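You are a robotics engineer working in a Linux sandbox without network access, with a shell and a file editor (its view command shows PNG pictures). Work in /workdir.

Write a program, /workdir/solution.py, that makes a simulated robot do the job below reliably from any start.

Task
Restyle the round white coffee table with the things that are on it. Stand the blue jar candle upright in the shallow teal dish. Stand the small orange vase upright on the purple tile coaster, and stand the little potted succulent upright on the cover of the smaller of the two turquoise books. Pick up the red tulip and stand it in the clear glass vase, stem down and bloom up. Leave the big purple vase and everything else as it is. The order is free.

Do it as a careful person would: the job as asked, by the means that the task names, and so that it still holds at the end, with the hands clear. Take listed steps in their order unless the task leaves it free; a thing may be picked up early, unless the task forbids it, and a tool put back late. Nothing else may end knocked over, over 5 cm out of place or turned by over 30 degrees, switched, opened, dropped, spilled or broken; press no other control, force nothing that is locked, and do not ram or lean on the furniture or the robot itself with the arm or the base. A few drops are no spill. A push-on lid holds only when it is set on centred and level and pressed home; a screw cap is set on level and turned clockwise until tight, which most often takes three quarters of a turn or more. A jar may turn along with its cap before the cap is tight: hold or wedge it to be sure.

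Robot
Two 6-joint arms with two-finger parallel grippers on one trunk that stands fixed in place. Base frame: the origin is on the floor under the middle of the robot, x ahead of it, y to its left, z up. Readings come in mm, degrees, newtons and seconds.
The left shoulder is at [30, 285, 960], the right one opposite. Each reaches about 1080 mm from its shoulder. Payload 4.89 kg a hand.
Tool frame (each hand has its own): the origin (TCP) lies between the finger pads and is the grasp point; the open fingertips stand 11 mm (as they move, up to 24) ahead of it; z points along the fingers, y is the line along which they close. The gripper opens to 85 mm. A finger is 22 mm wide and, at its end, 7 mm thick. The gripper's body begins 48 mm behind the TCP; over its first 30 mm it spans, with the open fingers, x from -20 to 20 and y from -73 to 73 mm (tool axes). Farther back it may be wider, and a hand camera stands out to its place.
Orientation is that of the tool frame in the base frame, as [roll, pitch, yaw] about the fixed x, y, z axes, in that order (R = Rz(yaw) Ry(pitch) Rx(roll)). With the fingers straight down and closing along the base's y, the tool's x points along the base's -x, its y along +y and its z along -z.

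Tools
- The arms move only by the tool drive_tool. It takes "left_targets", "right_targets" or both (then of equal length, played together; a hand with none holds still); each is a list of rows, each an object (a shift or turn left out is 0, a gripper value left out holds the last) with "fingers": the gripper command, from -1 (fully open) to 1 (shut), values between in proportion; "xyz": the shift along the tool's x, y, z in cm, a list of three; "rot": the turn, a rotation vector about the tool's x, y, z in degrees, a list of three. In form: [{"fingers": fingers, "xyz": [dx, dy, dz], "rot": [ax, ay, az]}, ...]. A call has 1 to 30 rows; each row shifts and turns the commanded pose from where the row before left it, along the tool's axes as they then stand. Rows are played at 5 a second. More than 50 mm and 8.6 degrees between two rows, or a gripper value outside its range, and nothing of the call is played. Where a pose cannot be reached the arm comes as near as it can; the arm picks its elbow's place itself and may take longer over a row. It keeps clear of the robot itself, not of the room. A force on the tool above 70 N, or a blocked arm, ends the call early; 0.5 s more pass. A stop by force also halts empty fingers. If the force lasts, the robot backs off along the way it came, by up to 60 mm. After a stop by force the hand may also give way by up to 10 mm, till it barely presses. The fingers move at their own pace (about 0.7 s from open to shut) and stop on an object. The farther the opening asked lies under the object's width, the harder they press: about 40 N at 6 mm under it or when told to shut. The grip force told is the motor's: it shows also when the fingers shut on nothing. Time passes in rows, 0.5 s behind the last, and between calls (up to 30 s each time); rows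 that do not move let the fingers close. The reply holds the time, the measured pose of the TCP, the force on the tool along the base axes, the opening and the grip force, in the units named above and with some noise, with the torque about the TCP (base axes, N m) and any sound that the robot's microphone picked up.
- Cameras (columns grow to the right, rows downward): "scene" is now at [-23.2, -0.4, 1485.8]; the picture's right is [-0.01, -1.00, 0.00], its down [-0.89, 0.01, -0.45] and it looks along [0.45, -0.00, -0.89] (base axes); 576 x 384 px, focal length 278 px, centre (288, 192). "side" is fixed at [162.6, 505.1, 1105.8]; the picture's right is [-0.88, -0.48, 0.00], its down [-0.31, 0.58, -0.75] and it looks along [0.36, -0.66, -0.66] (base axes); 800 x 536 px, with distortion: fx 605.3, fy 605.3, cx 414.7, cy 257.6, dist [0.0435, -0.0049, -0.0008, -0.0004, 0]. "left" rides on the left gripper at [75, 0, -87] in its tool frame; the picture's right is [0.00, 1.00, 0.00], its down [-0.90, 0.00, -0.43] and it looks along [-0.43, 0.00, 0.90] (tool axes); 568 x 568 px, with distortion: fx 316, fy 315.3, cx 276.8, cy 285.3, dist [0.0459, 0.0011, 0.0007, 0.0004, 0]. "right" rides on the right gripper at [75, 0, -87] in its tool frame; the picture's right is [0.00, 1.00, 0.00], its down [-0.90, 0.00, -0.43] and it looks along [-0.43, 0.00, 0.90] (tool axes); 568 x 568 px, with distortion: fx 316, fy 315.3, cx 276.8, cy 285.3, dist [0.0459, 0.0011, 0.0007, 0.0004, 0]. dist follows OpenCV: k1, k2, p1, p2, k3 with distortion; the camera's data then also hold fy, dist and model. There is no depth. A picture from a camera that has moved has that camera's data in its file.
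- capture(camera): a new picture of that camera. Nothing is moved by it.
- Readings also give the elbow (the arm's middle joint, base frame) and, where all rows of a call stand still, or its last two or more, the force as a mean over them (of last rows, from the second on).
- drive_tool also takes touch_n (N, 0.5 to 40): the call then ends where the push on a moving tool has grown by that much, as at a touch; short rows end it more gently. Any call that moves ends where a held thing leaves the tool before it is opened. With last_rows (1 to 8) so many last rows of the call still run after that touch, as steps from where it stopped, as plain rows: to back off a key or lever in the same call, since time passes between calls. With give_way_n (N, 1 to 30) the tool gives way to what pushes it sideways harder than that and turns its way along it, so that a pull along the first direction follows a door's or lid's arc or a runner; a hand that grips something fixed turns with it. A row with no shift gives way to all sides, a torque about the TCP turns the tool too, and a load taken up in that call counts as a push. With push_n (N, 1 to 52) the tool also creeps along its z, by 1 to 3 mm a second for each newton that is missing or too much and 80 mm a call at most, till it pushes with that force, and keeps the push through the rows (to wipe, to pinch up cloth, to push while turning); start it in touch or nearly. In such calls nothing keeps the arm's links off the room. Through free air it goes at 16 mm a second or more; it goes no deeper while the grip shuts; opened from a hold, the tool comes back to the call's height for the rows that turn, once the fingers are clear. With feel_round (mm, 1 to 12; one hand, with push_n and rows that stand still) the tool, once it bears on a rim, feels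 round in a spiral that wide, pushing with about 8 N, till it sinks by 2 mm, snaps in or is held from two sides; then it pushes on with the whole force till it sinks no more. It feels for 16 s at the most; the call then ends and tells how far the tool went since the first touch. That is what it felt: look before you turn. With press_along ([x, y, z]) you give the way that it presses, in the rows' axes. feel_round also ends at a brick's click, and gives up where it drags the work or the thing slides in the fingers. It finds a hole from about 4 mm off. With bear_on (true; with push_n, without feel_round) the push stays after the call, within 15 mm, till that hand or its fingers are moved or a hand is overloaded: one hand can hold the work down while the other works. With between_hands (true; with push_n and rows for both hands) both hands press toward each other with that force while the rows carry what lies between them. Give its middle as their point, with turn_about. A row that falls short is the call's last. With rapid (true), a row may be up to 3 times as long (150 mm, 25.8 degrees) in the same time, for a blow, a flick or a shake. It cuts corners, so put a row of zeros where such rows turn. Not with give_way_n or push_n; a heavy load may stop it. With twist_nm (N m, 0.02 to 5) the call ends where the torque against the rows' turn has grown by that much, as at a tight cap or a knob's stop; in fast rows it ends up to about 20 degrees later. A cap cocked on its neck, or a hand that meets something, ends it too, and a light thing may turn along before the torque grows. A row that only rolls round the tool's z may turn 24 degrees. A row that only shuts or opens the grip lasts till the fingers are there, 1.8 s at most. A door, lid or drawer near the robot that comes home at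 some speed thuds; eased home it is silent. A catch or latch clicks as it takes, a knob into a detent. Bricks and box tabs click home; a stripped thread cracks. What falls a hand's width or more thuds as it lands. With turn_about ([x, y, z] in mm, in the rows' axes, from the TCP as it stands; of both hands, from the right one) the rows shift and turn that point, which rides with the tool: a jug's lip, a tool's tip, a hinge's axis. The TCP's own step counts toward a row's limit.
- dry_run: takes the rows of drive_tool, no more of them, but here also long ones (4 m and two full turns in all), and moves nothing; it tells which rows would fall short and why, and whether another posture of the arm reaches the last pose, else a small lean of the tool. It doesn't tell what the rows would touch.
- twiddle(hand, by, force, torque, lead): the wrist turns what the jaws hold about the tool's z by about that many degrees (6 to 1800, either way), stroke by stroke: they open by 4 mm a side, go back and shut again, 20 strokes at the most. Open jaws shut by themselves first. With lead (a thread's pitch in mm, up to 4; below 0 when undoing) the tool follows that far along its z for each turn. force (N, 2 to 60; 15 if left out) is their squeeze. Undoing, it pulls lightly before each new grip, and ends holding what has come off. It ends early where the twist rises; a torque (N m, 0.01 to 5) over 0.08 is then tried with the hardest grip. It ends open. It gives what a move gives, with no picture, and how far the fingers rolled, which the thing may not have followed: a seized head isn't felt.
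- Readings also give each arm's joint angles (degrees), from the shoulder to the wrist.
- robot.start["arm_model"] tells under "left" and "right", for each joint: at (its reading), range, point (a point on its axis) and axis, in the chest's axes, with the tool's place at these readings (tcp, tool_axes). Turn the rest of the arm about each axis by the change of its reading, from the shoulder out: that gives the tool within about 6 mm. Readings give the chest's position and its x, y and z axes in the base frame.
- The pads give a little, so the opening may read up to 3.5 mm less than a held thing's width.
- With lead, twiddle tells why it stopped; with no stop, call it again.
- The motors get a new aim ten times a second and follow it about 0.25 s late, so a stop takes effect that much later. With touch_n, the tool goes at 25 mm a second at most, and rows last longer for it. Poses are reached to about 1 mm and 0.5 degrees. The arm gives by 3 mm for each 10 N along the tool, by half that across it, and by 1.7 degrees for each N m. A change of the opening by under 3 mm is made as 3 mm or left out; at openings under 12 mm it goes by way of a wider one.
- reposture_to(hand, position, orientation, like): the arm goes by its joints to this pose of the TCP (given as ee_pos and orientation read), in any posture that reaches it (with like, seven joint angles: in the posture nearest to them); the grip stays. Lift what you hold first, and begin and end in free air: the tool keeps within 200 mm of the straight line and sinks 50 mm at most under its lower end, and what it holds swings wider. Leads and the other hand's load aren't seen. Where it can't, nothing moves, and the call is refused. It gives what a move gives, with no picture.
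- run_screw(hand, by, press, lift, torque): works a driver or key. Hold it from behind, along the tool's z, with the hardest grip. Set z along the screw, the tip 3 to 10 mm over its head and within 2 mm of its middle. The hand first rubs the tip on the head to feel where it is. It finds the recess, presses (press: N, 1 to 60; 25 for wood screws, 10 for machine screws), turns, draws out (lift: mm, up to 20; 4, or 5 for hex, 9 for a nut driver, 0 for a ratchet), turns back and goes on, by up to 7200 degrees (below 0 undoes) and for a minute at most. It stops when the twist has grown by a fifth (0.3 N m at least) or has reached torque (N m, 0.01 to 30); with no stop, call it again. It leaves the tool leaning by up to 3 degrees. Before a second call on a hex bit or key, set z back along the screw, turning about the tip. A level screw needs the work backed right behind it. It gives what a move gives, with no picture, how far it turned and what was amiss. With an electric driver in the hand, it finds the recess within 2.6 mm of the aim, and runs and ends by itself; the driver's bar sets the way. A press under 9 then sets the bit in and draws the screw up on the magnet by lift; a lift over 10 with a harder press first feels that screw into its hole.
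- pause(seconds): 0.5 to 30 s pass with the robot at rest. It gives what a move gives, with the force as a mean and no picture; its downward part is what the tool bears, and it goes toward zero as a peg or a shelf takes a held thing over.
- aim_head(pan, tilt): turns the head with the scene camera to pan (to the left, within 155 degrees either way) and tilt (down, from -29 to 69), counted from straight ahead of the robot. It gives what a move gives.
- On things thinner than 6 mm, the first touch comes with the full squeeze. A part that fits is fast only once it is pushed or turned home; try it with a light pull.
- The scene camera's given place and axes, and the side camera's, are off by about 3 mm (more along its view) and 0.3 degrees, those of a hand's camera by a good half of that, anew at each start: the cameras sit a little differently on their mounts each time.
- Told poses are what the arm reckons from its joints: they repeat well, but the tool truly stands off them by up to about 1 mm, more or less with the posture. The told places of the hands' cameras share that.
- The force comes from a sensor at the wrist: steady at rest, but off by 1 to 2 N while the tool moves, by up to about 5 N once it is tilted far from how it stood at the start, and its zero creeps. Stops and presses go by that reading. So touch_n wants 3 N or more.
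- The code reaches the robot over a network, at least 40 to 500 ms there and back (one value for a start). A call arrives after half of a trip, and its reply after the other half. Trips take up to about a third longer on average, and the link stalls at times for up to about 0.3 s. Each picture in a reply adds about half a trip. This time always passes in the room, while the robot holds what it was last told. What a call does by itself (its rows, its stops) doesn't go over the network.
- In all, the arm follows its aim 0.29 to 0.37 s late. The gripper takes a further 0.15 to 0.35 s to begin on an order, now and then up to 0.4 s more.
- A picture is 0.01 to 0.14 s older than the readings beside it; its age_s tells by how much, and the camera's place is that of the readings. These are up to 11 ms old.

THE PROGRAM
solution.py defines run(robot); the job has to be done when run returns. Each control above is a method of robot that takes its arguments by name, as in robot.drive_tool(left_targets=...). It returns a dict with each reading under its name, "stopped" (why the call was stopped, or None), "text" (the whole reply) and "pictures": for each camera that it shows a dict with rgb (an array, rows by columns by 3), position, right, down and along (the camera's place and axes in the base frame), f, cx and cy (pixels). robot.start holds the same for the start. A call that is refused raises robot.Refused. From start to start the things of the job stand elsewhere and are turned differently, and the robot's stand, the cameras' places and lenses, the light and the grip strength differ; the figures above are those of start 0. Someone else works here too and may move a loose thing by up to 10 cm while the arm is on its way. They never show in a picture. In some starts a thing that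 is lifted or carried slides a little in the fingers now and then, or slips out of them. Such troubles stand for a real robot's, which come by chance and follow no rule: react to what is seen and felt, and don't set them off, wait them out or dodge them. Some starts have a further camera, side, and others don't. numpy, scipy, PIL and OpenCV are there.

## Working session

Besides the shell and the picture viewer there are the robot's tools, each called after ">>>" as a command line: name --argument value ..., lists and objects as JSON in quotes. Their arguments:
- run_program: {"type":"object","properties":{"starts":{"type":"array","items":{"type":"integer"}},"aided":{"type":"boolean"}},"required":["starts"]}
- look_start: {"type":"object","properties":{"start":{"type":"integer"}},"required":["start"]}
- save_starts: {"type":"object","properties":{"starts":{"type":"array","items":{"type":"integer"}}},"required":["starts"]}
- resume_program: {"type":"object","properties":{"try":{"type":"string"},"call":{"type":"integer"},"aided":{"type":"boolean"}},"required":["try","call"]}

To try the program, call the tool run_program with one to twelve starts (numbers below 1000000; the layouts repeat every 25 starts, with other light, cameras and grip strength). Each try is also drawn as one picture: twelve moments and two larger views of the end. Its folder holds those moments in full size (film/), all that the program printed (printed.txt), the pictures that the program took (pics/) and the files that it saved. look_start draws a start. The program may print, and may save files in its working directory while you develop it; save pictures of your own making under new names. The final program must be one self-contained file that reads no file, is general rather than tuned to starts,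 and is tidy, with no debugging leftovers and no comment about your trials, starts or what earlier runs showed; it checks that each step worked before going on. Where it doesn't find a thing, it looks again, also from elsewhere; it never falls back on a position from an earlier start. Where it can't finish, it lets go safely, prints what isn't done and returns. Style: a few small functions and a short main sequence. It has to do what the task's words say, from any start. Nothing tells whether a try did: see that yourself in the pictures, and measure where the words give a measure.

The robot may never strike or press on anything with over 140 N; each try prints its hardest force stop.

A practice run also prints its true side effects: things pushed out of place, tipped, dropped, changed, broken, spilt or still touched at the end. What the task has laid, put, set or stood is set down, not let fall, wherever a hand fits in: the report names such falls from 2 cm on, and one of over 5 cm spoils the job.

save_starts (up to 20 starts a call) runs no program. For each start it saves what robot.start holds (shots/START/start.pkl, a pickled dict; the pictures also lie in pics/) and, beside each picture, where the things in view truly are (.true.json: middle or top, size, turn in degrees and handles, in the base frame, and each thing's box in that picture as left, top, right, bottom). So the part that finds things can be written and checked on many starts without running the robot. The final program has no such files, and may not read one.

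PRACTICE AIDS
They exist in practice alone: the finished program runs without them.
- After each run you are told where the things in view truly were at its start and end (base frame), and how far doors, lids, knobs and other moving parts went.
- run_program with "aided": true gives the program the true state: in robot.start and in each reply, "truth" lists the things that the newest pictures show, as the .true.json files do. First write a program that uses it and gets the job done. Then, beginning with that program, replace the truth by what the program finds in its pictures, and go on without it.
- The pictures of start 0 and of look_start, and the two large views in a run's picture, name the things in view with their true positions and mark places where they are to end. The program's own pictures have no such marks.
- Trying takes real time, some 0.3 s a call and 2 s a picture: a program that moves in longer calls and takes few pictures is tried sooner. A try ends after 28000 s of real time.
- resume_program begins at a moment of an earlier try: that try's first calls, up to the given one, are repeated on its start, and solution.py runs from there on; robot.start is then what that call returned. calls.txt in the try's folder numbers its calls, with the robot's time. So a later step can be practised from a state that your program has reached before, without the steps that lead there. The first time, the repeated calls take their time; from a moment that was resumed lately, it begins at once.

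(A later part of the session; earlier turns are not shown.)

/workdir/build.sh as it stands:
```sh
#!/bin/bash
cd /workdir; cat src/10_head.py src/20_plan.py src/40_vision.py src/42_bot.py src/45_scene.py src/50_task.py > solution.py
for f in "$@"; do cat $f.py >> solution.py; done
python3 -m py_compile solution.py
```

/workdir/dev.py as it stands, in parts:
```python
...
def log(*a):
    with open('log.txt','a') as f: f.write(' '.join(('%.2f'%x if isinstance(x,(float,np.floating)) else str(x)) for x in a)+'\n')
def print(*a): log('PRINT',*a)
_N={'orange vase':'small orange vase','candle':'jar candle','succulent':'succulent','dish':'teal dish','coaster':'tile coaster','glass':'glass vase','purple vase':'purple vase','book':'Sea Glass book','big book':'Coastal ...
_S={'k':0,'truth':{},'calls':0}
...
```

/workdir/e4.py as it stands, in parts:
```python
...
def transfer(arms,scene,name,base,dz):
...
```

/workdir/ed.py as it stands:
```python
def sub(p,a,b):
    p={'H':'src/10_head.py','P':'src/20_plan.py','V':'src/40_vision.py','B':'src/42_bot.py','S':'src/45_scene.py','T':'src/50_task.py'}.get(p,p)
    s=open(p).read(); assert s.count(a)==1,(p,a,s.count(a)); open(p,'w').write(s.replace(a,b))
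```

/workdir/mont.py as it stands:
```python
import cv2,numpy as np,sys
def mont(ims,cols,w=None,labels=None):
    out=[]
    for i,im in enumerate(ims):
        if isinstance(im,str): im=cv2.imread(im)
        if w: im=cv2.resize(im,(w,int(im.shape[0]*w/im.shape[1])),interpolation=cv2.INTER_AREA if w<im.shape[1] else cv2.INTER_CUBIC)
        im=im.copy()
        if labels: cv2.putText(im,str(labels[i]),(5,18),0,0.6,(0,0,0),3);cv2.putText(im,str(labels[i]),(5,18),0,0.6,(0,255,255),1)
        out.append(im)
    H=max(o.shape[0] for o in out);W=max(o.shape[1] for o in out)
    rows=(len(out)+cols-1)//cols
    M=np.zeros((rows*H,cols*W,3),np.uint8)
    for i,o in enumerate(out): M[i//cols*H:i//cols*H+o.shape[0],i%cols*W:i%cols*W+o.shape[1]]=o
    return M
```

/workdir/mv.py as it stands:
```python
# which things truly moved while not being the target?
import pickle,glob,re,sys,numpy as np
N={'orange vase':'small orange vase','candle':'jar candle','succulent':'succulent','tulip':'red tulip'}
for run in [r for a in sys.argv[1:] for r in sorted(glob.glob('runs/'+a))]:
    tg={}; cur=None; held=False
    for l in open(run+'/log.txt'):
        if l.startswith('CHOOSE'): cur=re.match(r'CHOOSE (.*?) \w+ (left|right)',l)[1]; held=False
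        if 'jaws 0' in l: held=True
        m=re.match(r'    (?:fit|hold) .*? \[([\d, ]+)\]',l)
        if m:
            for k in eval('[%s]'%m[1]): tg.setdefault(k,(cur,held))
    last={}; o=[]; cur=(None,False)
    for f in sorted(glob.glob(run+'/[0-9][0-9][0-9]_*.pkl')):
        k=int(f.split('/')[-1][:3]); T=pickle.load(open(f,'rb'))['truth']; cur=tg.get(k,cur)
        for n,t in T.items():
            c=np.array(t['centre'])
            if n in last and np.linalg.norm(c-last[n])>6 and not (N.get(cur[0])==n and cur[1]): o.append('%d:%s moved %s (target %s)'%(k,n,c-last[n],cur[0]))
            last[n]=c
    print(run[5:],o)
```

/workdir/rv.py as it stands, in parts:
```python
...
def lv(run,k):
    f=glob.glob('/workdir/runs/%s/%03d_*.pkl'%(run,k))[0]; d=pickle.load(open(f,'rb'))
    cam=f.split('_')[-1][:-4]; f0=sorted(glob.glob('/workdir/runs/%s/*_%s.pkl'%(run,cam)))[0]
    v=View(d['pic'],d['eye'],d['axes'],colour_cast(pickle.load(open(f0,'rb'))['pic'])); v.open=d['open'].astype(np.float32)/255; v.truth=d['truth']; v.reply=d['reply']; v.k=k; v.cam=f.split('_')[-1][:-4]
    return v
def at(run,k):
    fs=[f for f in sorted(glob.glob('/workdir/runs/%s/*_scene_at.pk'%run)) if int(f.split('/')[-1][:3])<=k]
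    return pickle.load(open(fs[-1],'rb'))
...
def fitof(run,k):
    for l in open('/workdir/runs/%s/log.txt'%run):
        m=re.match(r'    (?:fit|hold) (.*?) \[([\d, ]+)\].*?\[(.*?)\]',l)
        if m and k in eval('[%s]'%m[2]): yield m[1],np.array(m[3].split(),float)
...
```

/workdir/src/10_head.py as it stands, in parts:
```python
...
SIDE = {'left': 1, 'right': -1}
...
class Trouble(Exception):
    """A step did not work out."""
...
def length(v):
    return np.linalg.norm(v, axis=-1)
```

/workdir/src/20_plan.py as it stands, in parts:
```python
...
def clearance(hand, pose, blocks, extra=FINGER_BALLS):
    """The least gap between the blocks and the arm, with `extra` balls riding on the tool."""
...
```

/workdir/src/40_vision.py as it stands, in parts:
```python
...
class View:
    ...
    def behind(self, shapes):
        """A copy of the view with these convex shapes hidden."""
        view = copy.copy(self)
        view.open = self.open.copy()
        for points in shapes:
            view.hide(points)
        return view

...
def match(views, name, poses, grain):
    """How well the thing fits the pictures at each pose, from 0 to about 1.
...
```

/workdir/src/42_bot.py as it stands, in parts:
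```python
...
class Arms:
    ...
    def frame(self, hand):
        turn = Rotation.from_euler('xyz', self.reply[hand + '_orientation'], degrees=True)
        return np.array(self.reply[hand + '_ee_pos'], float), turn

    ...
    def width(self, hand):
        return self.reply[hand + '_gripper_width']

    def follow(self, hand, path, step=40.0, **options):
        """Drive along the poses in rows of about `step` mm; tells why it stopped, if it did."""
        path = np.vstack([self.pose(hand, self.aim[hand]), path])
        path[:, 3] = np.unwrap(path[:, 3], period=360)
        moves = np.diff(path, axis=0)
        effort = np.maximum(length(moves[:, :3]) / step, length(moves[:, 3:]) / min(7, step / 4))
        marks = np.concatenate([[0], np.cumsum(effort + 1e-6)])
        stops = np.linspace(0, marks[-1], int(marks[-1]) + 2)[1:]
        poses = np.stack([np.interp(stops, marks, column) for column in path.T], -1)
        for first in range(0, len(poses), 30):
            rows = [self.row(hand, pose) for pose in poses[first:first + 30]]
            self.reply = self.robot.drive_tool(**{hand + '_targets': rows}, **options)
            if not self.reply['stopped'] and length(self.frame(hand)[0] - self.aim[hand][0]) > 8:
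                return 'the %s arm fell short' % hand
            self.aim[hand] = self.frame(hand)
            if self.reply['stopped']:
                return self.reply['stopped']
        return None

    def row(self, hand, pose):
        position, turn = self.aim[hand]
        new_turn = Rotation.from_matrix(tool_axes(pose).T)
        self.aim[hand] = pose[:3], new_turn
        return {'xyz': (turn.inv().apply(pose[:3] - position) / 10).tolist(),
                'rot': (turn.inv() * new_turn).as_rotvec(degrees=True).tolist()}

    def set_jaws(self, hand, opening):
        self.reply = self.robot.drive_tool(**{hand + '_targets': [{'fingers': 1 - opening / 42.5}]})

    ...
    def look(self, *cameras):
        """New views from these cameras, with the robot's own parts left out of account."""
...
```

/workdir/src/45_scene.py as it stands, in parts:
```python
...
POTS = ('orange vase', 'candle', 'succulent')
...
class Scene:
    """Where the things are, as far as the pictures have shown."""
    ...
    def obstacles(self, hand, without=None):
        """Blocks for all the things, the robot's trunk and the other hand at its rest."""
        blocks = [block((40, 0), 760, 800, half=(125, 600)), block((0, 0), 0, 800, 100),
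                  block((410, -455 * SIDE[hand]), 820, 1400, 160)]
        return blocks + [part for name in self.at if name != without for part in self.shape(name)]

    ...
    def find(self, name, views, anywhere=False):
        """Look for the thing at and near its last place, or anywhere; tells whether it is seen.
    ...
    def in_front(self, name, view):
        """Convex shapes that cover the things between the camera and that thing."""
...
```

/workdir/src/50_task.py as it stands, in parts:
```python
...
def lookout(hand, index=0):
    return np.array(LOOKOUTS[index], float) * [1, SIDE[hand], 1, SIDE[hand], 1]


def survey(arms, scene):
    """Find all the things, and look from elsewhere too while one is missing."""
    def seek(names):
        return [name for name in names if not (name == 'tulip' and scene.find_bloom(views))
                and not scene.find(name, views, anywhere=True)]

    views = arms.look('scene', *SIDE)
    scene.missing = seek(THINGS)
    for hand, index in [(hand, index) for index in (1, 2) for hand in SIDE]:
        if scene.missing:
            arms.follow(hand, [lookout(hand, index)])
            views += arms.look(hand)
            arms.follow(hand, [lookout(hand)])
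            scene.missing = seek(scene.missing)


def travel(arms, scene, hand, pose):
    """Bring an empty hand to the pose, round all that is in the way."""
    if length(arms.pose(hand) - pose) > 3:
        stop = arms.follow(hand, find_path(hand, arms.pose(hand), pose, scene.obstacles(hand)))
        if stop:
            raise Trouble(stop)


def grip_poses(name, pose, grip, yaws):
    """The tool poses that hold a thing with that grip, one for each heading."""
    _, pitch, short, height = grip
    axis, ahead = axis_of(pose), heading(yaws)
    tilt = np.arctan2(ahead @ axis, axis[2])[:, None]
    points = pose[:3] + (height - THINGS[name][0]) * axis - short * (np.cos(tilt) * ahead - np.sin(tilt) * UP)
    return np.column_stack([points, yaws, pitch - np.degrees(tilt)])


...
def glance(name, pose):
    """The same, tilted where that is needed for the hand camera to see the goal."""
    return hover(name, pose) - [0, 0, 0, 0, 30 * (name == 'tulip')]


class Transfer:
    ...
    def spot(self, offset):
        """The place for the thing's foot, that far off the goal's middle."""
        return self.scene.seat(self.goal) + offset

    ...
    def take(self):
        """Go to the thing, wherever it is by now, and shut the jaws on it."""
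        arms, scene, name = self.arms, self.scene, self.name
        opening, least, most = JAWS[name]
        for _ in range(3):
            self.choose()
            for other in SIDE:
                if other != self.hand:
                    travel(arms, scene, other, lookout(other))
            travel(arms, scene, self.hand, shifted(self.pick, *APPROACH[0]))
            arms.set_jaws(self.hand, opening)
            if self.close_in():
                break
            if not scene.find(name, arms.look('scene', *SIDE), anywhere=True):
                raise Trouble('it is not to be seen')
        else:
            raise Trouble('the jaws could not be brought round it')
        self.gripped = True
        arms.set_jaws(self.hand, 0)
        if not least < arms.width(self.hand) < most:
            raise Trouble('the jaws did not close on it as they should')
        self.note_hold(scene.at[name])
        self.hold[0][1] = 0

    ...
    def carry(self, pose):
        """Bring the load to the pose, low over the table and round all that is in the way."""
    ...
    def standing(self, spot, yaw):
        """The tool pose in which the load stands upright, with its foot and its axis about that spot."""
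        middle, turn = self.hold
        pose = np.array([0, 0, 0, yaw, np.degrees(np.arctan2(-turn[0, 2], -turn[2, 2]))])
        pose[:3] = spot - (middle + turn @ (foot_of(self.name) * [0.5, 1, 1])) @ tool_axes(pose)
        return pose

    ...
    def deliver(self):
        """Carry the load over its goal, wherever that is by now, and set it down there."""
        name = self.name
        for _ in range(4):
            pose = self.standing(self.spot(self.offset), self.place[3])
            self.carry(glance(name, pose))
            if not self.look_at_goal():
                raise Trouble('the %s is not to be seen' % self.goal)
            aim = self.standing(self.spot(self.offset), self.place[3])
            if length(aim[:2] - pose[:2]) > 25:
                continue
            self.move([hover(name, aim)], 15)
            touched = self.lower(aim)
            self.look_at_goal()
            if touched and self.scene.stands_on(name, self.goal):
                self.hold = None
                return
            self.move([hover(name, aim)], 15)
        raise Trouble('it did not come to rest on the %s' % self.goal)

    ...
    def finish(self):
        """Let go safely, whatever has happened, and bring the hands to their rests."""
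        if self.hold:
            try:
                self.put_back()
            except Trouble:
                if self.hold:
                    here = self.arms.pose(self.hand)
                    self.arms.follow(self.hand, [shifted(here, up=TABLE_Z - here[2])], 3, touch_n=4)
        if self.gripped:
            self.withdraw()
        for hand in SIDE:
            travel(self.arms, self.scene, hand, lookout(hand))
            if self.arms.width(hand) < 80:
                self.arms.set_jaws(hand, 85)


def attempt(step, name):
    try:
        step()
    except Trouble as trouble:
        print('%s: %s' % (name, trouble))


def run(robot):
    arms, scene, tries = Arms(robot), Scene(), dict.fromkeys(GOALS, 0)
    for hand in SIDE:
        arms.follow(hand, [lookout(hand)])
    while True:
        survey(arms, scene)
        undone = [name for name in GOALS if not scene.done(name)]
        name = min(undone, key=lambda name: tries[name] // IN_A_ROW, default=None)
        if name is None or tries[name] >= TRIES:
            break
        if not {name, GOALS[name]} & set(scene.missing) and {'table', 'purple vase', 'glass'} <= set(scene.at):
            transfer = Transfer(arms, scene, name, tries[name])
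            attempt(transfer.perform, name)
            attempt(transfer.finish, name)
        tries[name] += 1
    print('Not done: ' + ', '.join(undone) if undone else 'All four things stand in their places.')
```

```bash
cd /workdir && cat > nt.py <<'E'
# re-find the other things in the views taken after lifting
from rv import *
for run in [r[5:] for a in sys.argv[2:] for r in sorted(glob.glob('runs/'+a))][int(sys.argv[1])::2]:
    o=[]; first=False; n=0; t0=time.time()
    for l in open('runs/%s/log.txt'%run):
        if 'jaws 0' in l: first=True
        m=re.match(r'    hold (.*?) \[([\d, ]+)\].*?\[(.*?)\]',l)
        if not m or not first: continue
        first=False; ks=eval('[%s]'%m[2])
        if len(ks)<3: continue
        V=[lv(run,k) for k in ks]; sc=Scene(); sc.at=at(run,ks[0]); sc.at[m[1]]=np.array(m[3].split(),float)
        if run<'012': sc.at.pop('tulip',None)
        for name in [*POTS,'glass','tulip']:
            if name==m[1] or name not in sc.at: continue
            old=sc.at[name].copy(); ok=sc.find(name,V); d=length(sc.at[name][:3]-old[:3]); n+=1
            if not ok or d>8: o.append('%d:%s %s d%.0f s%.2f'%(ks[0],name,'' if ok else 'NOT',d,match([v.behind(sc.in_front(name,v)) for v in V],name,sc.at[name][None],.7)[0]))
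    print(run,n,'%.0fs'%(time.time()-t0),o)
E
python3 nt.py 0 '014_*' '011_*' > /tmp/a.txt & python3 nt.py 1 '014_*' '011_*' > /tmp/b.txt; wait; cat /tmp/a.txt /tmp/b.txt
```

```text
Traceback (most recent call last):
Traceback (most recent call last):
  File "/workdir/nt.py", line 2, in <module>
    from rv import *
  File "/workdir/rv.py", line 1, in <module>
    exec(''.join(open(f'/workdir/src/{n}.py').read() for n in ('10_head','20_plan','40_vision','42_bot','45_scene','50_task')))
    ~~~~^^^^^^^^^^^^^^^^^^^^^^^^^^^^^^^^^^^^^^^^^^^^^^^^^^^^^^^^^^^^^^^^^^^^^^^^^^^^^^^^^^^^^^^^^^^^^^^^^^^^^^^^^^^^^^^^^^^^^^^
  File "<string>", line 11, in <module>
  File "scipy/spatial/_ckdtree.pyx", line 11, in init scipy.spatial._ckdtree
  File "/workdir/nt.py", line 3, in <module>
    for run in [r[5:] for a in sys.argv[2:] for r in sorted(glob.glob('runs/'+a))][int(sys.argv[1])::2]:
                               ^^^
NameError: name 'sys' is not defined. Did you forget to import 'sys'?
  File "/workdir/nt.py", line 2, in <module>
    from rv import *
  File "/workdir/rv.py", line 1, in <module>
    exec(''.join(open(f'/workdir/src/{n}.py').read() for n in ('10_head','20_plan','40_vision','42_bot','45_scene','50_task')))
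    ~~~~^^^^^^^^^^^^^^^^^^^^^^^^^^^^^^^^^^^^^^^^^^^^^^^^^^^^^^^^^^^^^^^^^^^^^^^^^^^^^^^^^^^^^^^^^^^^^^^^^^^^^^^^^^^^^^^^^^^^^^^
  File "<string>", line 11, in <module>
    from ._kdtree import *
    from ._ckdtree import cKDTree, cKDTreeNode  # type: ignore[import-not-found]
    ^^^^^^^^^^^^^^^^^^^^^^^^^^^^^^^^^^^^^^^^^^
  File "scipy/spatial/_ckdtree.pyx", line 11, in init scipy.spatial._ckdtree
    from ._base import *
    from ._sputils import (asmatrix, check_reshape_kwargs, check_shape,
                           get_sum_dtype, isdense, isscalarlike, _todata,
                           matrix, validateaxis, getdtype, is_pydata_spmatrix)
    from scipy._lib._util import np_long, np_ulong
    from scipy._lib._array_api import (Array, array_namespace, is_lazy_array,
                                       is_numpy, is_marray, xp_result_device,
                                       xp_size, xp_result_type)
    from scipy._lib.array_api_compat import (
    ...<11 lines>...
    )
    from numpy import *  # noqa: F403  # pyright: ignore[reportWildcardImportFromLibrary]
    ^^^^^^^^^^^^^^^^^^^
  File "<frozen importlib._bootstrap>", line 1418, in _handle_fromlist
  File "<frozen importlib._bootstrap>", line 1420, in _handle_fromlist
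    import numpy.f2py as f2py
    from . import diagnose, f2py2e
    from . import (
    ...<8 lines>...
    )
    from .crackfortran import markoutercomma
    from pathlib import Path
    from ._local import *
    import ntpath
  File "<frozen importlib._bootstrap>", line 1360, in _find_and_load
  File "<frozen importlib._bootstrap>", line 1331, in _find_and_load_unlocked
  File "<frozen importlib._bootstrap>", line 935, in _load_unlocked
  File "<frozen importlib._bootstrap>", line 1176, in exec_module
  File "<frozen ntpath>", line 172, in <module>
  File "/workdir/nt.py", line 3, in <module>
    for run in [r[5:] for a in sys.argv[2:] for r in sorted(glob.glob('runs/'+a))][int(sys.argv[1])::2]:
                               ^^^
NameError: name 'sys' is not defined. Did you forget to import 'sys'?
```

```bash
cd /workdir && mv nt.py others.py && rm -f __pycache__/nt.*; python3 others.py 0 '014_*' '011_*' > /tmp/a.txt 2>&1 & python3 /workdir/others.py 1 '014_*' '011_*' > /tmp/b.txt 2>&1; wait; tail -n 12 /tmp/a.txt /tmp/b.txt | cut -c1-400
```

```text
==> /tmp/a.txt <==
014_start1 32 19s ['24:succulent  d9 s0.34', '24:glass NOT d0 s0.04', '40:succulent  d9 s0.46', '56:glass NOT d0 s0.01', '66:orange vase NOT d0 s0.23', '82:succulent  d11 s0.39', '82:tulip  d8 s0.45', '92:glass NOT d0 s0.12', '108:glass NOT d0 s0.13']
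014_start12 36 21s ['24:succulent NOT d0 s0.17', '24:glass NOT d0 s0.01', '24:tulip  d12 s0.47', '72:glass NOT d0 s0.02', '72:tulip  d9 s0.45', '88:succulent  d33 s0.40', '99:tulip  d12 s0.48', '109:tulip  d12 s0.48', '125:glass  d8 s0.21']
014_start5 32 18s ['32:glass  d115 s0.18', '32:tulip  d9 s0.48', '48:orange vase NOT d0 s0.22', '59:orange vase NOT d0 s0.22', '75:tulip  d9 s0.47', '91:glass NOT d0 s0.12', '123:glass NOT d0 s0.14']
014_start8 16 8s ['8:tulip  d10 s0.44', '29:glass  d9 s0.17', '61:glass NOT d0 s0.04']
011_start1 13 5s ['30:succulent NOT d0 s0.08', '30:glass NOT d0 s-0.02', '46:glass NOT d0 s0.11', '81:glass NOT d0 s0.11']
011_start16 20 9s ['8:glass  d12 s0.35', '24:orange vase NOT d0 s0.33', '78:glass NOT d0 s0.10', '92:glass NOT d0 s0.11']
011_start7 27 13s ['127:orange vase NOT d0 s0.31', '127:candle  d90 s0.33']

==> /tmp/b.txt <==
014_start10 32 19s ['24:orange vase NOT d0 s0.25', '40:glass NOT d0 s-0.00', '40:tulip  d10 s0.51', '56:orange vase NOT d0 s0.19', '88:succulent NOT d0 s0.21', '88:glass NOT d0 s0.10', '104:glass  d9 s0.19', '104:tulip  d12 s0.51']
014_start20 32 19s ['28:succulent  d10 s0.41', '28:glass  d71 s0.18', '28:tulip  d13 s0.48', '44:succulent  d10 s0.43', '44:glass NOT d0 s-0.01', '44:tulip  d13 s0.49', '60:glass NOT d0 s-0.00', '60:tulip  d12 s0.49', '76:succulent NOT d0 s0.18', '76:glass NOT d0 s0.01', '92:glass NOT d0 s-0.01', '92:tulip  d14 s0.49', '108:tulip  d13 s0.48']
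014_start7 16 9s ['24:orange vase  d166 s0.35']
014_start9 16 8s ['8:tulip  d9 s0.38', '24:orange vase NOT d0 s0.29', '40:tulip  d9 s0.47']
011_start10 19 8s ['35:orange vase NOT d0 s0.09', '51:glass NOT d0 s0.04']
011_start5 13 5s ['24:orange vase NOT d0 s0.32', '62:glass NOT d0 s0.13']
011_start9 19 9s ['67:orange vase NOT d0 s0.20']
```

```bash
cd /workdir && python3 - <<'E'
from ed import sub
sub('B',"""            rows = [self.row(hand, pose) for pose in poses[first:first + 30]]
            self.reply = self.robot.drive_tool(**{hand + '_targets': rows}, **options)
            if not self.reply['stopped'] and length(self.frame(hand)[0] - self.aim[hand][0]) > 8:
""","""            rows = [self.row(hand, pose) for pose in poses[first:first + 30]]
            try:
                self.reply = self.robot.drive_tool(**{hand + '_targets': rows}, **options)
            except self.robot.Refused as refusal:
                self.aim[hand] = self.frame(hand)
                return str(refusal)
            if not self.reply['stopped'] and length(self.frame(hand)[0] - self.aim[hand][0]) > 8:
""")
sub('T',"""        if scene.missing:
            arms.follow(hand, [lookout(hand, index)])
            views += arms.look(hand)
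            arms.follow(hand, [lookout(hand)])
            scene.missing = seek(scene.missing)
""","""        if scene.missing:
            attempt(rest, arms, scene)
            attempt(travel, arms, scene, hand, lookout(hand, index))
            views += arms.look(hand)
            scene.missing = seek(scene.missing)
    attempt(rest, arms, scene)
""")
sub('T',"""def grip_poses(""","""def rest(arms, scene, hands=SIDE):
    \"\"\"Bring these hands to their rests and open them.\"\"\"
    for hand in hands:
        travel(arms, scene, hand, lookout(hand))
        if arms.width(hand) < 80:
            arms.set_jaws(hand, 85)


def grip_poses(""")
sub('T',"""            for other in SIDE:
                if other != self.hand:
                    travel(arms, scene, other, lookout(other))
""","""            rest(arms, scene, set(SIDE) - {self.hand})
""")
sub('T',"""        for hand in SIDE:
            travel(self.arms, self.scene, hand, lookout(hand))
            if self.arms.width(hand) < 80:
                self.arms.set_jaws(hand, 85)


def attempt(step, name):
    try:
        step()
    except Trouble as trouble:
        print('%s: %s' % (name, trouble))
""","""        rest(self.arms, self.scene)
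""")
sub('T',"""def survey(arms, scene):""","""def attempt(step, *arguments):
    try:
        step(*arguments)
    except Trouble as trouble:
        print('Trouble:', trouble)


def survey(arms, scene):""")
sub('T',"""            attempt(transfer.perform, name)
            attempt(transfer.finish, name)
""","""            print('Taking the', name)
            attempt(transfer.perform)
            attempt(transfer.finish)
""")
sub('T',"""            pose = self.standing(self.spot(self.offset), self.place[3])
            self.carry(glance(name, pose))
""","""            pose = self.standing(self.spot(self.offset), self.place[3])
            if clearance(self.hand, pose, self.scene.obstacles(self.hand, name)) < -8:
                raise Trouble('there is no room for the hand at the %s' % self.goal)
            self.carry(glance(name, pose))
""")
sub('dev.py',"def print(*a): log('PRINT',*a)","def print(*a):\n    if a[0]!='Taking the': log('PRINT',*a)")
E
./build.sh dev
```

```text
(no output)
```

>>> run_program --starts '[50,51,55,56,59,60,62,66,70,72,74,58]' --aided true

```text
start 50: the program ran to its end; ended at 263 s after 138 calls; force stops 0; side effects: none; picture: runs/015_start50/film.png
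truly, at the start (base frame, mm): jar candle middle [582.0, -183.0, 444.0], turned 110.0 degrees; teal dish middle [465.0, 16.0, 418.0], turned -90.0 degrees; small orange vase middle [750.0, 6.0, 502.0], turned -90.0 degrees; tile coaster middle [500.0, 161.0, 408.0], turned -90.0 degrees; succulent middle [630.0, -359.0, 454.0], turned -90.0 degrees; Sea Glass book middle [755.0, 26.0, 445.0], turned -94.0 degrees; red tulip middle [356.0, -99.0, 421.0], turned -90.0 degrees; glass vase middle [500.0, -319.0, 512.0], turned -90.0 degrees; Coastal Houses book middle [720.0, 46.0, 419.0], turned -88.0 degrees; flowering branch middle [753.0, -193.0, 676.0], turned -90.0 degrees; purple vase middle [750.0, -215.0, 540.0], turned -90.0 degrees
truly, at the end (base frame, mm): jar candle middle [464.0, 17.0, 450.0], turned 110.0 degrees; teal dish middle [465.0, 16.0, 418.0], turned -90.0 degrees; small orange vase middle [502.0, 159.0, 462.0], turned -116.0 degrees; tile coaster middle [500.0, 161.0, 408.0], turned -90.0 degrees; succulent middle [755.0, 26.0, 506.0], turned 170.0 degrees; Sea Glass book middle [755.0, 26.0, 445.0], turned -94.0 degrees; red tulip middle [520.0, -287.0, 582.0], turned 29.0 degrees; flowering branch middle [753.0, -193.0, 676.0], turned -90.0 degrees; glass vase middle [500.0, -319.0, 512.0], turned -90.0 degrees

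start 51: the program ran to its end; ended at 258 s after 139 calls; force stops 0; side effects: none; picture: runs/015_start51/film.png
truly, at the start (base frame, mm): jar candle middle [672.0, -104.0, 444.0], turned -51.0 degrees; teal dish middle [627.0, 55.0, 418.0], turned -90.0 degrees; small orange vase middle [912.0, 45.0, 502.0], turned -90.0 degrees; tile coaster middle [662.0, 200.0, 408.0], turned -90.0 degrees; succulent middle [792.0, -320.0, 454.0], turned -90.0 degrees; Sea Glass book middle [917.0, 65.0, 445.0], turned -94.0 degrees; red tulip middle [518.0, -60.0, 421.0], turned -90.0 degrees; glass vase middle [662.0, -280.0, 512.0], turned -90.0 degrees; flowering branch middle [915.0, -154.0, 676.0], turned -90.0 degrees; Coastal Houses book middle [882.0, 85.0, 419.0], turned -88.0 degrees; purple vase middle [912.0, -176.0, 540.0], turned -90.0 degrees
truly, at the end (base frame, mm): jar candle middle [626.0, 58.0, 450.0], turned -50.0 degrees; teal dish middle [627.0, 55.0, 418.0], turned -90.0 degrees; small orange vase middle [664.0, 197.0, 462.0], turned -119.0 degrees; tile coaster middle [662.0, 200.0, 408.0], turned -90.0 degrees; succulent middle [894.0, 46.0, 506.0], turned -170.0 degrees; Sea Glass book middle [917.0, 65.0, 445.0], turned -94.0 degrees; red tulip middle [663.0, -300.0, 587.0], turned -59.0 degrees

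start 55: the program ran to its end; ended at 299 s after 139 calls; force stops 0; side effects: none; picture: runs/015_start55/film.png
truly, at the start (base frame, mm): jar candle middle [615.0, -70.0, 444.0], turned 142.0 degrees; teal dish middle [565.0, 120.0, 418.0], turned -90.0 degrees; small orange vase middle [850.0, 110.0, 502.0], turned -90.0 degrees; tile coaster middle [573.0, 291.0, 408.0], turned 86.0 degrees; succulent middle [730.0, -255.0, 454.0], turned -90.0 degrees; Sea Glass book middle [855.0, 130.0, 445.0], turned -94.0 degrees; red tulip middle [456.0, 5.0, 421.0], turned -90.0 degrees; glass vase middle [600.0, -215.0, 512.0], turned -90.0 degrees; Coastal Houses book middle [820.0, 150.0, 419.0], turned -88.0 degrees; flowering branch middle [853.0, -89.0, 676.0], turned -90.0 degrees; purple vase middle [850.0, -111.0, 540.0], turned -90.0 degrees
truly, at the end (base frame, mm): jar candle middle [564.0, 121.0, 450.0], turned 139.0 degrees; teal dish middle [565.0, 120.0, 418.0], turned -90.0 degrees; small orange vase middle [571.0, 287.0, 462.0], turned -90.0 degrees; tile coaster middle [573.0, 291.0, 408.0], turned 86.0 degrees; succulent middle [821.0, 128.0, 506.0], turned -169.0 degrees; Sea Glass book middle [855.0, 130.0, 445.0], turned -94.0 degrees; red tulip middle [604.0, -238.0, 588.0], turned -41.0 degrees

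start 56: the program ran to its end; ended at 252 s after 138 calls; force stops 0; side effects: none; picture: runs/015_start56/film.png
truly, at the start (base frame, mm): jar candle middle [445.0, -90.0, 444.0], turned -89.0 degrees; teal dish middle [465.0, 106.0, 418.0], turned -90.0 degrees; small orange vase middle [750.0, 96.0, 502.0], turned -90.0 degrees; tile coaster middle [524.0, 254.0, 408.0], turned -78.0 degrees; succulent middle [630.0, -269.0, 454.0], turned -90.0 degrees; Sea Glass book middle [755.0, 116.0, 445.0], turned -94.0 degrees; red tulip middle [356.0, -9.0, 421.0], turned -90.0 degrees; glass vase top [500.0, -229.0, 414.0], turned -90.0 degrees; glass vase middle [500.0, -229.0, 512.0], turned -90.0 degrees; flowering branch middle [753.0, -103.0, 676.0], turned -90.0 degrees; purple vase middle [750.0, -125.0, 540.0], turned -90.0 degrees; Coastal Houses book middle [720.0, 136.0, 419.0], turned -88.0 degrees
truly, at the end (base frame, mm): jar candle middle [463.0, 106.0, 450.0], turned -89.0 degrees; teal dish middle [465.0, 106.0, 418.0], turned -90.0 degrees; small orange vase middle [525.0, 257.0, 462.0], turned -69.0 degrees; tile coaster middle [524.0, 254.0, 408.0], turned -78.0 degrees; succulent middle [744.0, 117.0, 506.0], turned 169.0 degrees; Sea Glass book middle [755.0, 116.0, 445.0], turned -94.0 degrees; red tulip middle [507.0, -233.0, 589.0], turned -26.0 degrees; glass vase middle [500.0, -229.0, 512.0], turned -90.0 degrees

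start 59: the program ran to its end; ended at 313 s after 140 calls; force stops 0; side effects: none; picture: runs/015_start59/film.png
truly, at the start (base frame, mm): jar candle middle [749.0, -101.0, 444.0], turned -29.0 degrees; teal dish middle [654.0, 137.0, 418.0], turned 80.0 degrees; small orange vase middle [906.0, 95.0, 502.0], turned -90.0 degrees; tile coaster middle [687.0, 293.0, 408.0], turned 4.0 degrees; succulent middle [786.0, -270.0, 454.0], turned -90.0 degrees; Sea Glass book middle [911.0, 115.0, 445.0], turned -94.0 degrees; red tulip middle [512.0, -10.0, 421.0], turned -90.0 degrees; glass vase top [676.0, -253.0, 414.0], turned 91.0 degrees; glass vase middle [676.0, -253.0, 512.0], turned 91.0 degrees; flowering branch middle [909.0, -104.0, 676.0], turned -90.0 degrees; purple vase middle [906.0, -126.0, 540.0], turned -90.0 degrees; Coastal Houses book middle [876.0, 135.0, 419.0], turned -88.0 degrees
truly, at the end (base frame, mm): jar candle middle [654.0, 139.0, 450.0], turned -28.0 degrees; teal dish middle [654.0, 137.0, 418.0], turned 80.0 degrees; small orange vase middle [687.0, 295.0, 462.0], turned -56.0 degrees; tile coaster middle [687.0, 293.0, 408.0], turned 4.0 degrees; succulent middle [883.0, 96.0, 506.0], turned 174.0 degrees; Sea Glass book middle [911.0, 115.0, 445.0], turned -94.0 degrees; red tulip middle [684.0, -255.0, 589.0], turned -22.0 degrees

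start 60: the program ran to its end; ended at 287 s after 164 calls; force stops 0; side effects: none; picture: runs/015_start60/film.png
truly, at the start (base frame, mm): jar candle middle [653.0, -113.0, 444.0], turned -21.0 degrees; teal dish middle [515.0, 101.0, 418.0], turned -90.0 degrees; small orange vase middle [800.0, 91.0, 502.0], turned -90.0 degrees; tile coaster middle [568.0, 291.0, 408.0], turned -95.0 degrees; succulent middle [680.0, -274.0, 454.0], turned -90.0 degrees; Sea Glass book middle [805.0, 111.0, 445.0], turned -94.0 degrees; red tulip middle [406.0, -14.0, 421.0], turned -90.0 degrees; glass vase middle [556.0, -258.0, 512.0], turned 3.0 degrees; flowering branch middle [803.0, -108.0, 676.0], turned -90.0 degrees; Coastal Houses book middle [770.0, 131.0, 419.0], turned -88.0 degrees; purple vase middle [800.0, -130.0, 540.0], turned -90.0 degrees
truly, at the end (base frame, mm): jar candle middle [514.0, 102.0, 450.0], turned -19.0 degrees; teal dish middle [515.0, 101.0, 418.0], turned -90.0 degrees; small orange vase middle [568.0, 290.0, 462.0], turned -60.0 degrees; tile coaster middle [568.0, 291.0, 408.0], turned -95.0 degrees; succulent middle [788.0, 113.0, 506.0], turned 144.0 degrees; Sea Glass book middle [805.0, 111.0, 445.0], turned -94.0 degrees; red tulip middle [560.0, -277.0, 587.0], turned -55.0 degrees; glass vase middle [556.0, -258.0, 512.0], turned 3.0 degrees

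start 62: the program ran to its end; ended at 303 s after 138 calls; force stops 0; side effects: none; picture: runs/015_start62/film.png
truly, at the start (base frame, mm): jar candle middle [555.0, -39.0, 444.0], turned 19.0 degrees; teal dish middle [515.0, 106.0, 418.0], turned -90.0 degrees; small orange vase middle [800.0, 96.0, 502.0], turned -90.0 degrees; tile coaster middle [550.0, 251.0, 408.0], turned -90.0 degrees; succulent middle [680.0, -269.0, 454.0], turned -90.0 degrees; Sea Glass book middle [805.0, 116.0, 445.0], turned -94.0 degrees; red tulip middle [406.0, -9.0, 421.0], turned -90.0 degrees; glass vase top [544.0, -206.0, 414.0], turned 161.0 degrees; flowering branch middle [803.0, -103.0, 676.0], turned -90.0 degrees; Coastal Houses book middle [770.0, 136.0, 419.0], turned -88.0 degrees; glass vase middle [544.0, -206.0, 512.0], turned 161.0 degrees; purple vase middle [800.0, -125.0, 540.0], turned -90.0 degrees
truly, at the end (base frame, mm): jar candle middle [514.0, 108.0, 450.0], turned 26.0 degrees; teal dish middle [515.0, 106.0, 418.0], turned -90.0 degrees; small orange vase middle [549.0, 251.0, 462.0], turned -117.0 degrees; tile coaster middle [550.0, 251.0, 408.0], turned -90.0 degrees; succulent middle [790.0, 116.0, 506.0], turned -168.0 degrees; Sea Glass book middle [805.0, 116.0, 445.0], turned -94.0 degrees; red tulip middle [549.0, -226.0, 587.0], turned -45.0 degrees

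start 66: the program ran to its end; ended at 311 s after 183 calls; force stops 0; side effects: none; picture: runs/015_start66/film.png
truly, at the start (base frame, mm): jar candle middle [742.0, -98.0, 444.0], turned 123.0 degrees; teal dish middle [647.0, 105.0, 418.0], turned -90.0 degrees; small orange vase middle [932.0, 95.0, 502.0], turned -90.0 degrees; tile coaster middle [682.0, 250.0, 408.0], turned -90.0 degrees; succulent middle [812.0, -270.0, 454.0], turned -90.0 degrees; Sea Glass book middle [937.0, 115.0, 445.0], turned -94.0 degrees; red tulip middle [538.0, -10.0, 421.0], turned -90.0 degrees; glass vase middle [682.0, -230.0, 512.0], turned -90.0 degrees; Coastal Houses book middle [902.0, 135.0, 419.0], turned -88.0 degrees; flowering branch middle [935.0, -104.0, 676.0], turned -90.0 degrees; purple vase middle [932.0, -126.0, 540.0], turned -90.0 degrees
truly, at the end (base frame, mm): jar candle middle [646.0, 107.0, 450.0], turned 124.0 degrees; teal dish middle [647.0, 105.0, 418.0], turned -90.0 degrees; small orange vase middle [683.0, 249.0, 462.0], turned -116.0 degrees; tile coaster middle [682.0, 250.0, 408.0], turned -90.0 degrees; succulent middle [938.0, 115.0, 506.0], turned 90.0 degrees; Sea Glass book middle [937.0, 115.0, 445.0], turned -94.0 degrees; red tulip middle [694.0, -238.0, 593.0], turned -32.0 degrees

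start 70: the program ran to its end; ended at 287 s after 138 calls; force stops 0; side effects: none; picture: runs/015_start70/film.png
truly, at the start (base frame, mm): jar candle middle [594.0, -187.0, 444.0], turned -70.0 degrees; teal dish middle [565.0, -22.0, 418.0], turned -90.0 degrees; small orange vase middle [850.0, -32.0, 502.0], turned -90.0 degrees; tile coaster middle [609.0, 152.0, 408.0], turned 98.0 degrees; succulent middle [730.0, -397.0, 454.0], turned -90.0 degrees; Sea Glass book middle [855.0, -12.0, 445.0], turned -94.0 degrees; red tulip middle [456.0, -137.0, 421.0], turned -90.0 degrees; glass vase top [594.0, -329.0, 414.0], turned -74.0 degrees; glass vase middle [594.0, -329.0, 512.0], turned -74.0 degrees; purple vase middle [850.0, -253.0, 540.0], turned -90.0 degrees; flowering branch middle [853.0, -231.0, 676.0], turned -90.0 degrees; Coastal Houses book middle [820.0, 8.0, 419.0], turned -88.0 degrees
truly, at the end (base frame, mm): jar candle middle [563.0, -20.0, 450.0], turned -70.0 degrees; teal dish middle [565.0, -22.0, 418.0], turned -90.0 degrees; small orange vase middle [611.0, 153.0, 462.0], turned -70.0 degrees; tile coaster middle [609.0, 152.0, 408.0], turned 98.0 degrees; succulent middle [858.0, -14.0, 506.0], turned 180.0 degrees; Sea Glass book middle [855.0, -12.0, 445.0], turned -94.0 degrees; red tulip middle [602.0, -347.0, 587.0], turned -36.0 degrees; glass vase middle [594.0, -329.0, 512.0], turned -74.0 degrees

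start 72: the program ran to its end; ended at 248 s after 138 calls; force stops 0; side effects: none; picture: runs/015_start72/film.png
truly, at the start (base frame, mm): jar candle middle [558.0, -184.0, 444.0], turned 6.0 degrees; teal dish middle [565.0, 16.0, 418.0], turned -90.0 degrees; small orange vase middle [850.0, 6.0, 502.0], turned -90.0 degrees; tile coaster middle [631.0, 160.0, 408.0], turned 94.0 degrees; succulent middle [701.0, -174.0, 454.0], turned -175.0 degrees; Sea Glass book middle [855.0, 26.0, 445.0], turned -94.0 degrees; red tulip middle [456.0, -99.0, 421.0], turned -90.0 degrees; glass vase middle [600.0, -305.0, 512.0], turned 101.0 degrees; flowering branch middle [853.0, -193.0, 676.0], turned -90.0 degrees; Coastal Houses book middle [820.0, 46.0, 419.0], turned -88.0 degrees; purple vase middle [850.0, -215.0, 540.0], turned -90.0 degrees
truly, at the end (base frame, mm): jar candle middle [563.0, 19.0, 450.0], turned 7.0 degrees; teal dish middle [565.0, 16.0, 418.0], turned -90.0 degrees; small orange vase middle [634.0, 161.0, 462.0], turned -80.0 degrees; tile coaster middle [631.0, 160.0, 408.0], turned 94.0 degrees; succulent middle [856.0, 27.0, 506.0], turned -175.0 degrees; Sea Glass book middle [855.0, 26.0, 445.0], turned -94.0 degrees; red tulip middle [606.0, -324.0, 587.0], turned -47.0 degrees

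start 74: the program ran to its end; ended at 264 s after 138 calls; force stops 0; side effects: none; picture: runs/015_start74/film.png
truly, at the start (base frame, mm): jar candle middle [551.0, -1.0, 444.0], turned -7.0 degrees; teal dish middle [565.0, 136.0, 418.0], turned -90.0 degrees; small orange vase middle [850.0, 126.0, 502.0], turned -90.0 degrees; tile coaster middle [591.0, 313.0, 408.0], turned -81.0 degrees; succulent middle [730.0, -239.0, 454.0], turned -90.0 degrees; Sea Glass book middle [855.0, 146.0, 445.0], turned -94.0 degrees; red tulip middle [456.0, 21.0, 421.0], turned -90.0 degrees; glass vase top [606.0, -153.0, 414.0], turned 178.0 degrees; glass vase middle [606.0, -153.0, 512.0], turned 178.0 degrees; flowering branch middle [853.0, -73.0, 676.0], turned -90.0 degrees; purple vase middle [850.0, -95.0, 540.0], turned -90.0 degrees; Coastal Houses book middle [820.0, 166.0, 419.0], turned -88.0 degrees
truly, at the end (base frame, mm): jar candle middle [564.0, 136.0, 450.0], turned -7.0 degrees; teal dish middle [565.0, 136.0, 418.0], turned -90.0 degrees; small orange vase middle [595.0, 316.0, 462.0], turned -48.0 degrees; tile coaster middle [591.0, 313.0, 408.0], turned -81.0 degrees; succulent middle [829.0, 128.0, 506.0], turned -154.0 degrees; Sea Glass book middle [855.0, 146.0, 445.0], turned -94.0 degrees; red tulip middle [613.0, -158.0, 589.0], turned -28.0 degrees

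start 58: the program ran to its end; ended at 273 s after 139 calls; force stops 0; side effects: none; picture: runs/015_start58/film.png
truly, at the start (base frame, mm): jar candle middle [663.0, -143.0, 444.0], turned -51.0 degrees; teal dish middle [606.0, 30.0, 418.0], turned 0.0 degrees; small orange vase middle [850.0, 44.0, 502.0], turned -90.0 degrees; tile coaster middle [604.0, 212.0, 408.0], turned 59.0 degrees; succulent middle [730.0, -321.0, 454.0], turned -90.0 degrees; Sea Glass book middle [855.0, 64.0, 445.0], turned -94.0 degrees; red tulip middle [414.0, -28.0, 421.0], turned 90.0 degrees; glass vase top [600.0, -281.0, 414.0], turned -90.0 degrees; glass vase middle [600.0, -281.0, 512.0], turned -90.0 degrees; purple vase middle [850.0, -177.0, 540.0], turned -90.0 degrees; flowering branch middle [853.0, -155.0, 676.0], turned -90.0 degrees; Coastal Houses book middle [820.0, 84.0, 419.0], turned -88.0 degrees
truly, at the end (base frame, mm): jar candle middle [606.0, 31.0, 450.0], turned -71.0 degrees; teal dish middle [606.0, 30.0, 418.0], turned 0.0 degrees; small orange vase middle [606.0, 210.0, 462.0], turned -122.0 degrees; tile coaster middle [604.0, 212.0, 408.0], turned 59.0 degrees; succulent middle [840.0, 64.0, 506.0], turned 180.0 degrees; Sea Glass book middle [855.0, 64.0, 445.0], turned -94.0 degrees; red tulip middle [594.0, -265.0, 586.0], turned 115.0 degrees
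```

```bash
cd /workdir; cp -r src /tmp/src_015; python3 sm.py '015_*'; python3 mv.py '015_*' | grep moved; for d in runs/015_*; do grep SURVEY $d/log.txt | tail -1 | sed 's/.*tulip..//'; done
```

```text
== runs/015_start50
S3 [oran>coas l45] S19 [cand>dish l30] S35 [succ>book r45] S51 [tuli>glas r75] hold62:slid0,s0.27,e7 fit62:glass,s0.18,e4 S67 !All four things stand in their places. END real 526 cpu 71
== runs/015_start51
S3 [oran>coas l45] S19 [cand>dish r30] S35 [succ>book r45] S51 [tuli>glas r55] fit62:glass,s0.18,e2 fit65:glass,s0.18,e2 S67 !All four things stand in their places. END real 501 cpu 71
== runs/015_start55
S3 [oran>coas l35] S19 [cand>dish l30] S35 [succ>book r45] S51 [tuli>glas r55] S67 !All four things stand in their places. END real 522 cpu 71
== runs/015_start56
S3 [oran>coas l45] S19 [cand>dish l15] S35 [succ>book r45] S51 [tuli>glas l65] S67 !All four things stand in their places. END real 481 cpu 71
== runs/015_start58
S3 [oran>coas l45] S19 [cand>dish r30] S35 [succ>book r45] S51 [tuli>glas r65] S67 !All four things stand in their places. END real 494 cpu 70
== runs/015_start59
S3 [oran>coas l45] S19 [cand>dish l30] S35 [succ>book r45] S51 [tuli>glas r55] S67 !All four things stand in their places. END real 525 cpu 71
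== runs/015_start60
S3 [oran>coas l45] S19 [cand>dish l30] hold24:slid40,s0.66,e3 !Trouble: it has slid too far in the jaws S29 [cand>dish l15] S45 [succ>book r45] S61 [tuli>glas r55] S77 !All four things stand in their places. END real 537 cpu 80
== runs/015_start62
S3 [oran>coas l45] S19 [cand>dish l30] hold30:slid0,s0.27,e4 S35 [succ>book r45] S51 [tuli>glas r55] S67 !All four things stand in their places. END real 550 cpu 70
== runs/015_start66
S3 [oran>coas l45] S19 [cand>dish l30] [cand>dish l30] hold36:slid0,s0.25,e1 S41 [succ>tabl r-45] S57 [succ>book l35] S73 [tuli>glas r55] S89 !All four things stand in their places. END real 633 cpu 82
== runs/015_start70
S3 [oran>coas l45] S19 [cand>dish r30] S35 [succ>book r45] S51 [tuli>glas r55] S67 !All four things stand in their places. END real 465 cpu 70
== runs/015_start72
S3 [oran>coas l45] S19 [cand>dish r30] hold30:slid0,s0.20,e0 S35 [succ>book l35] S51 [tuli>glas r55] S67 !All four things stand in their places. END real 451 cpu 69
== runs/015_start74
S3 [oran>coas l45] S19 [cand>dish l30] S35 [succ>book r35] hold43:slid13,s0.49,e4 S51 [tuli>glas r55] S67 !All four things stand in their places. END real 453 cpu 70
015_start66 ['22:jar candle moved [-57.   2.   0.] (target candle)']
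 [ 557.  -263.5  726.9    0.3    3.3    0. ]
 [ 691.3 -351.1  723.1   34.5   -1.     0. ]
 [ 643.1 -274.9  726.6   19.9   18.6    0. ]
 [ 539.2 -243.9  732.6    8.7   -0.8    0. ]
 [ 569.8 -210.7  725.4   -7.4  -22.     0. ]
 [ 716.7 -265.6  736.6   -7.7   33.5    0. ]
 [ 590.1 -328.   728.5   21.2   23.1    0. ]
 [ 588.8 -271.4  725.8   20.5   19.5    0. ]
 [ 708.4 -245.3  742.5    8.6  -15.9    0. ]
 [ 647.4 -384.8  724.3   22.6   14.3    0. ]
 [ 643.8 -367.9  723.4   28.9    4.     0. ]
 [ 642.1 -175.1  735.1   18.3   11.3    0. ]
```

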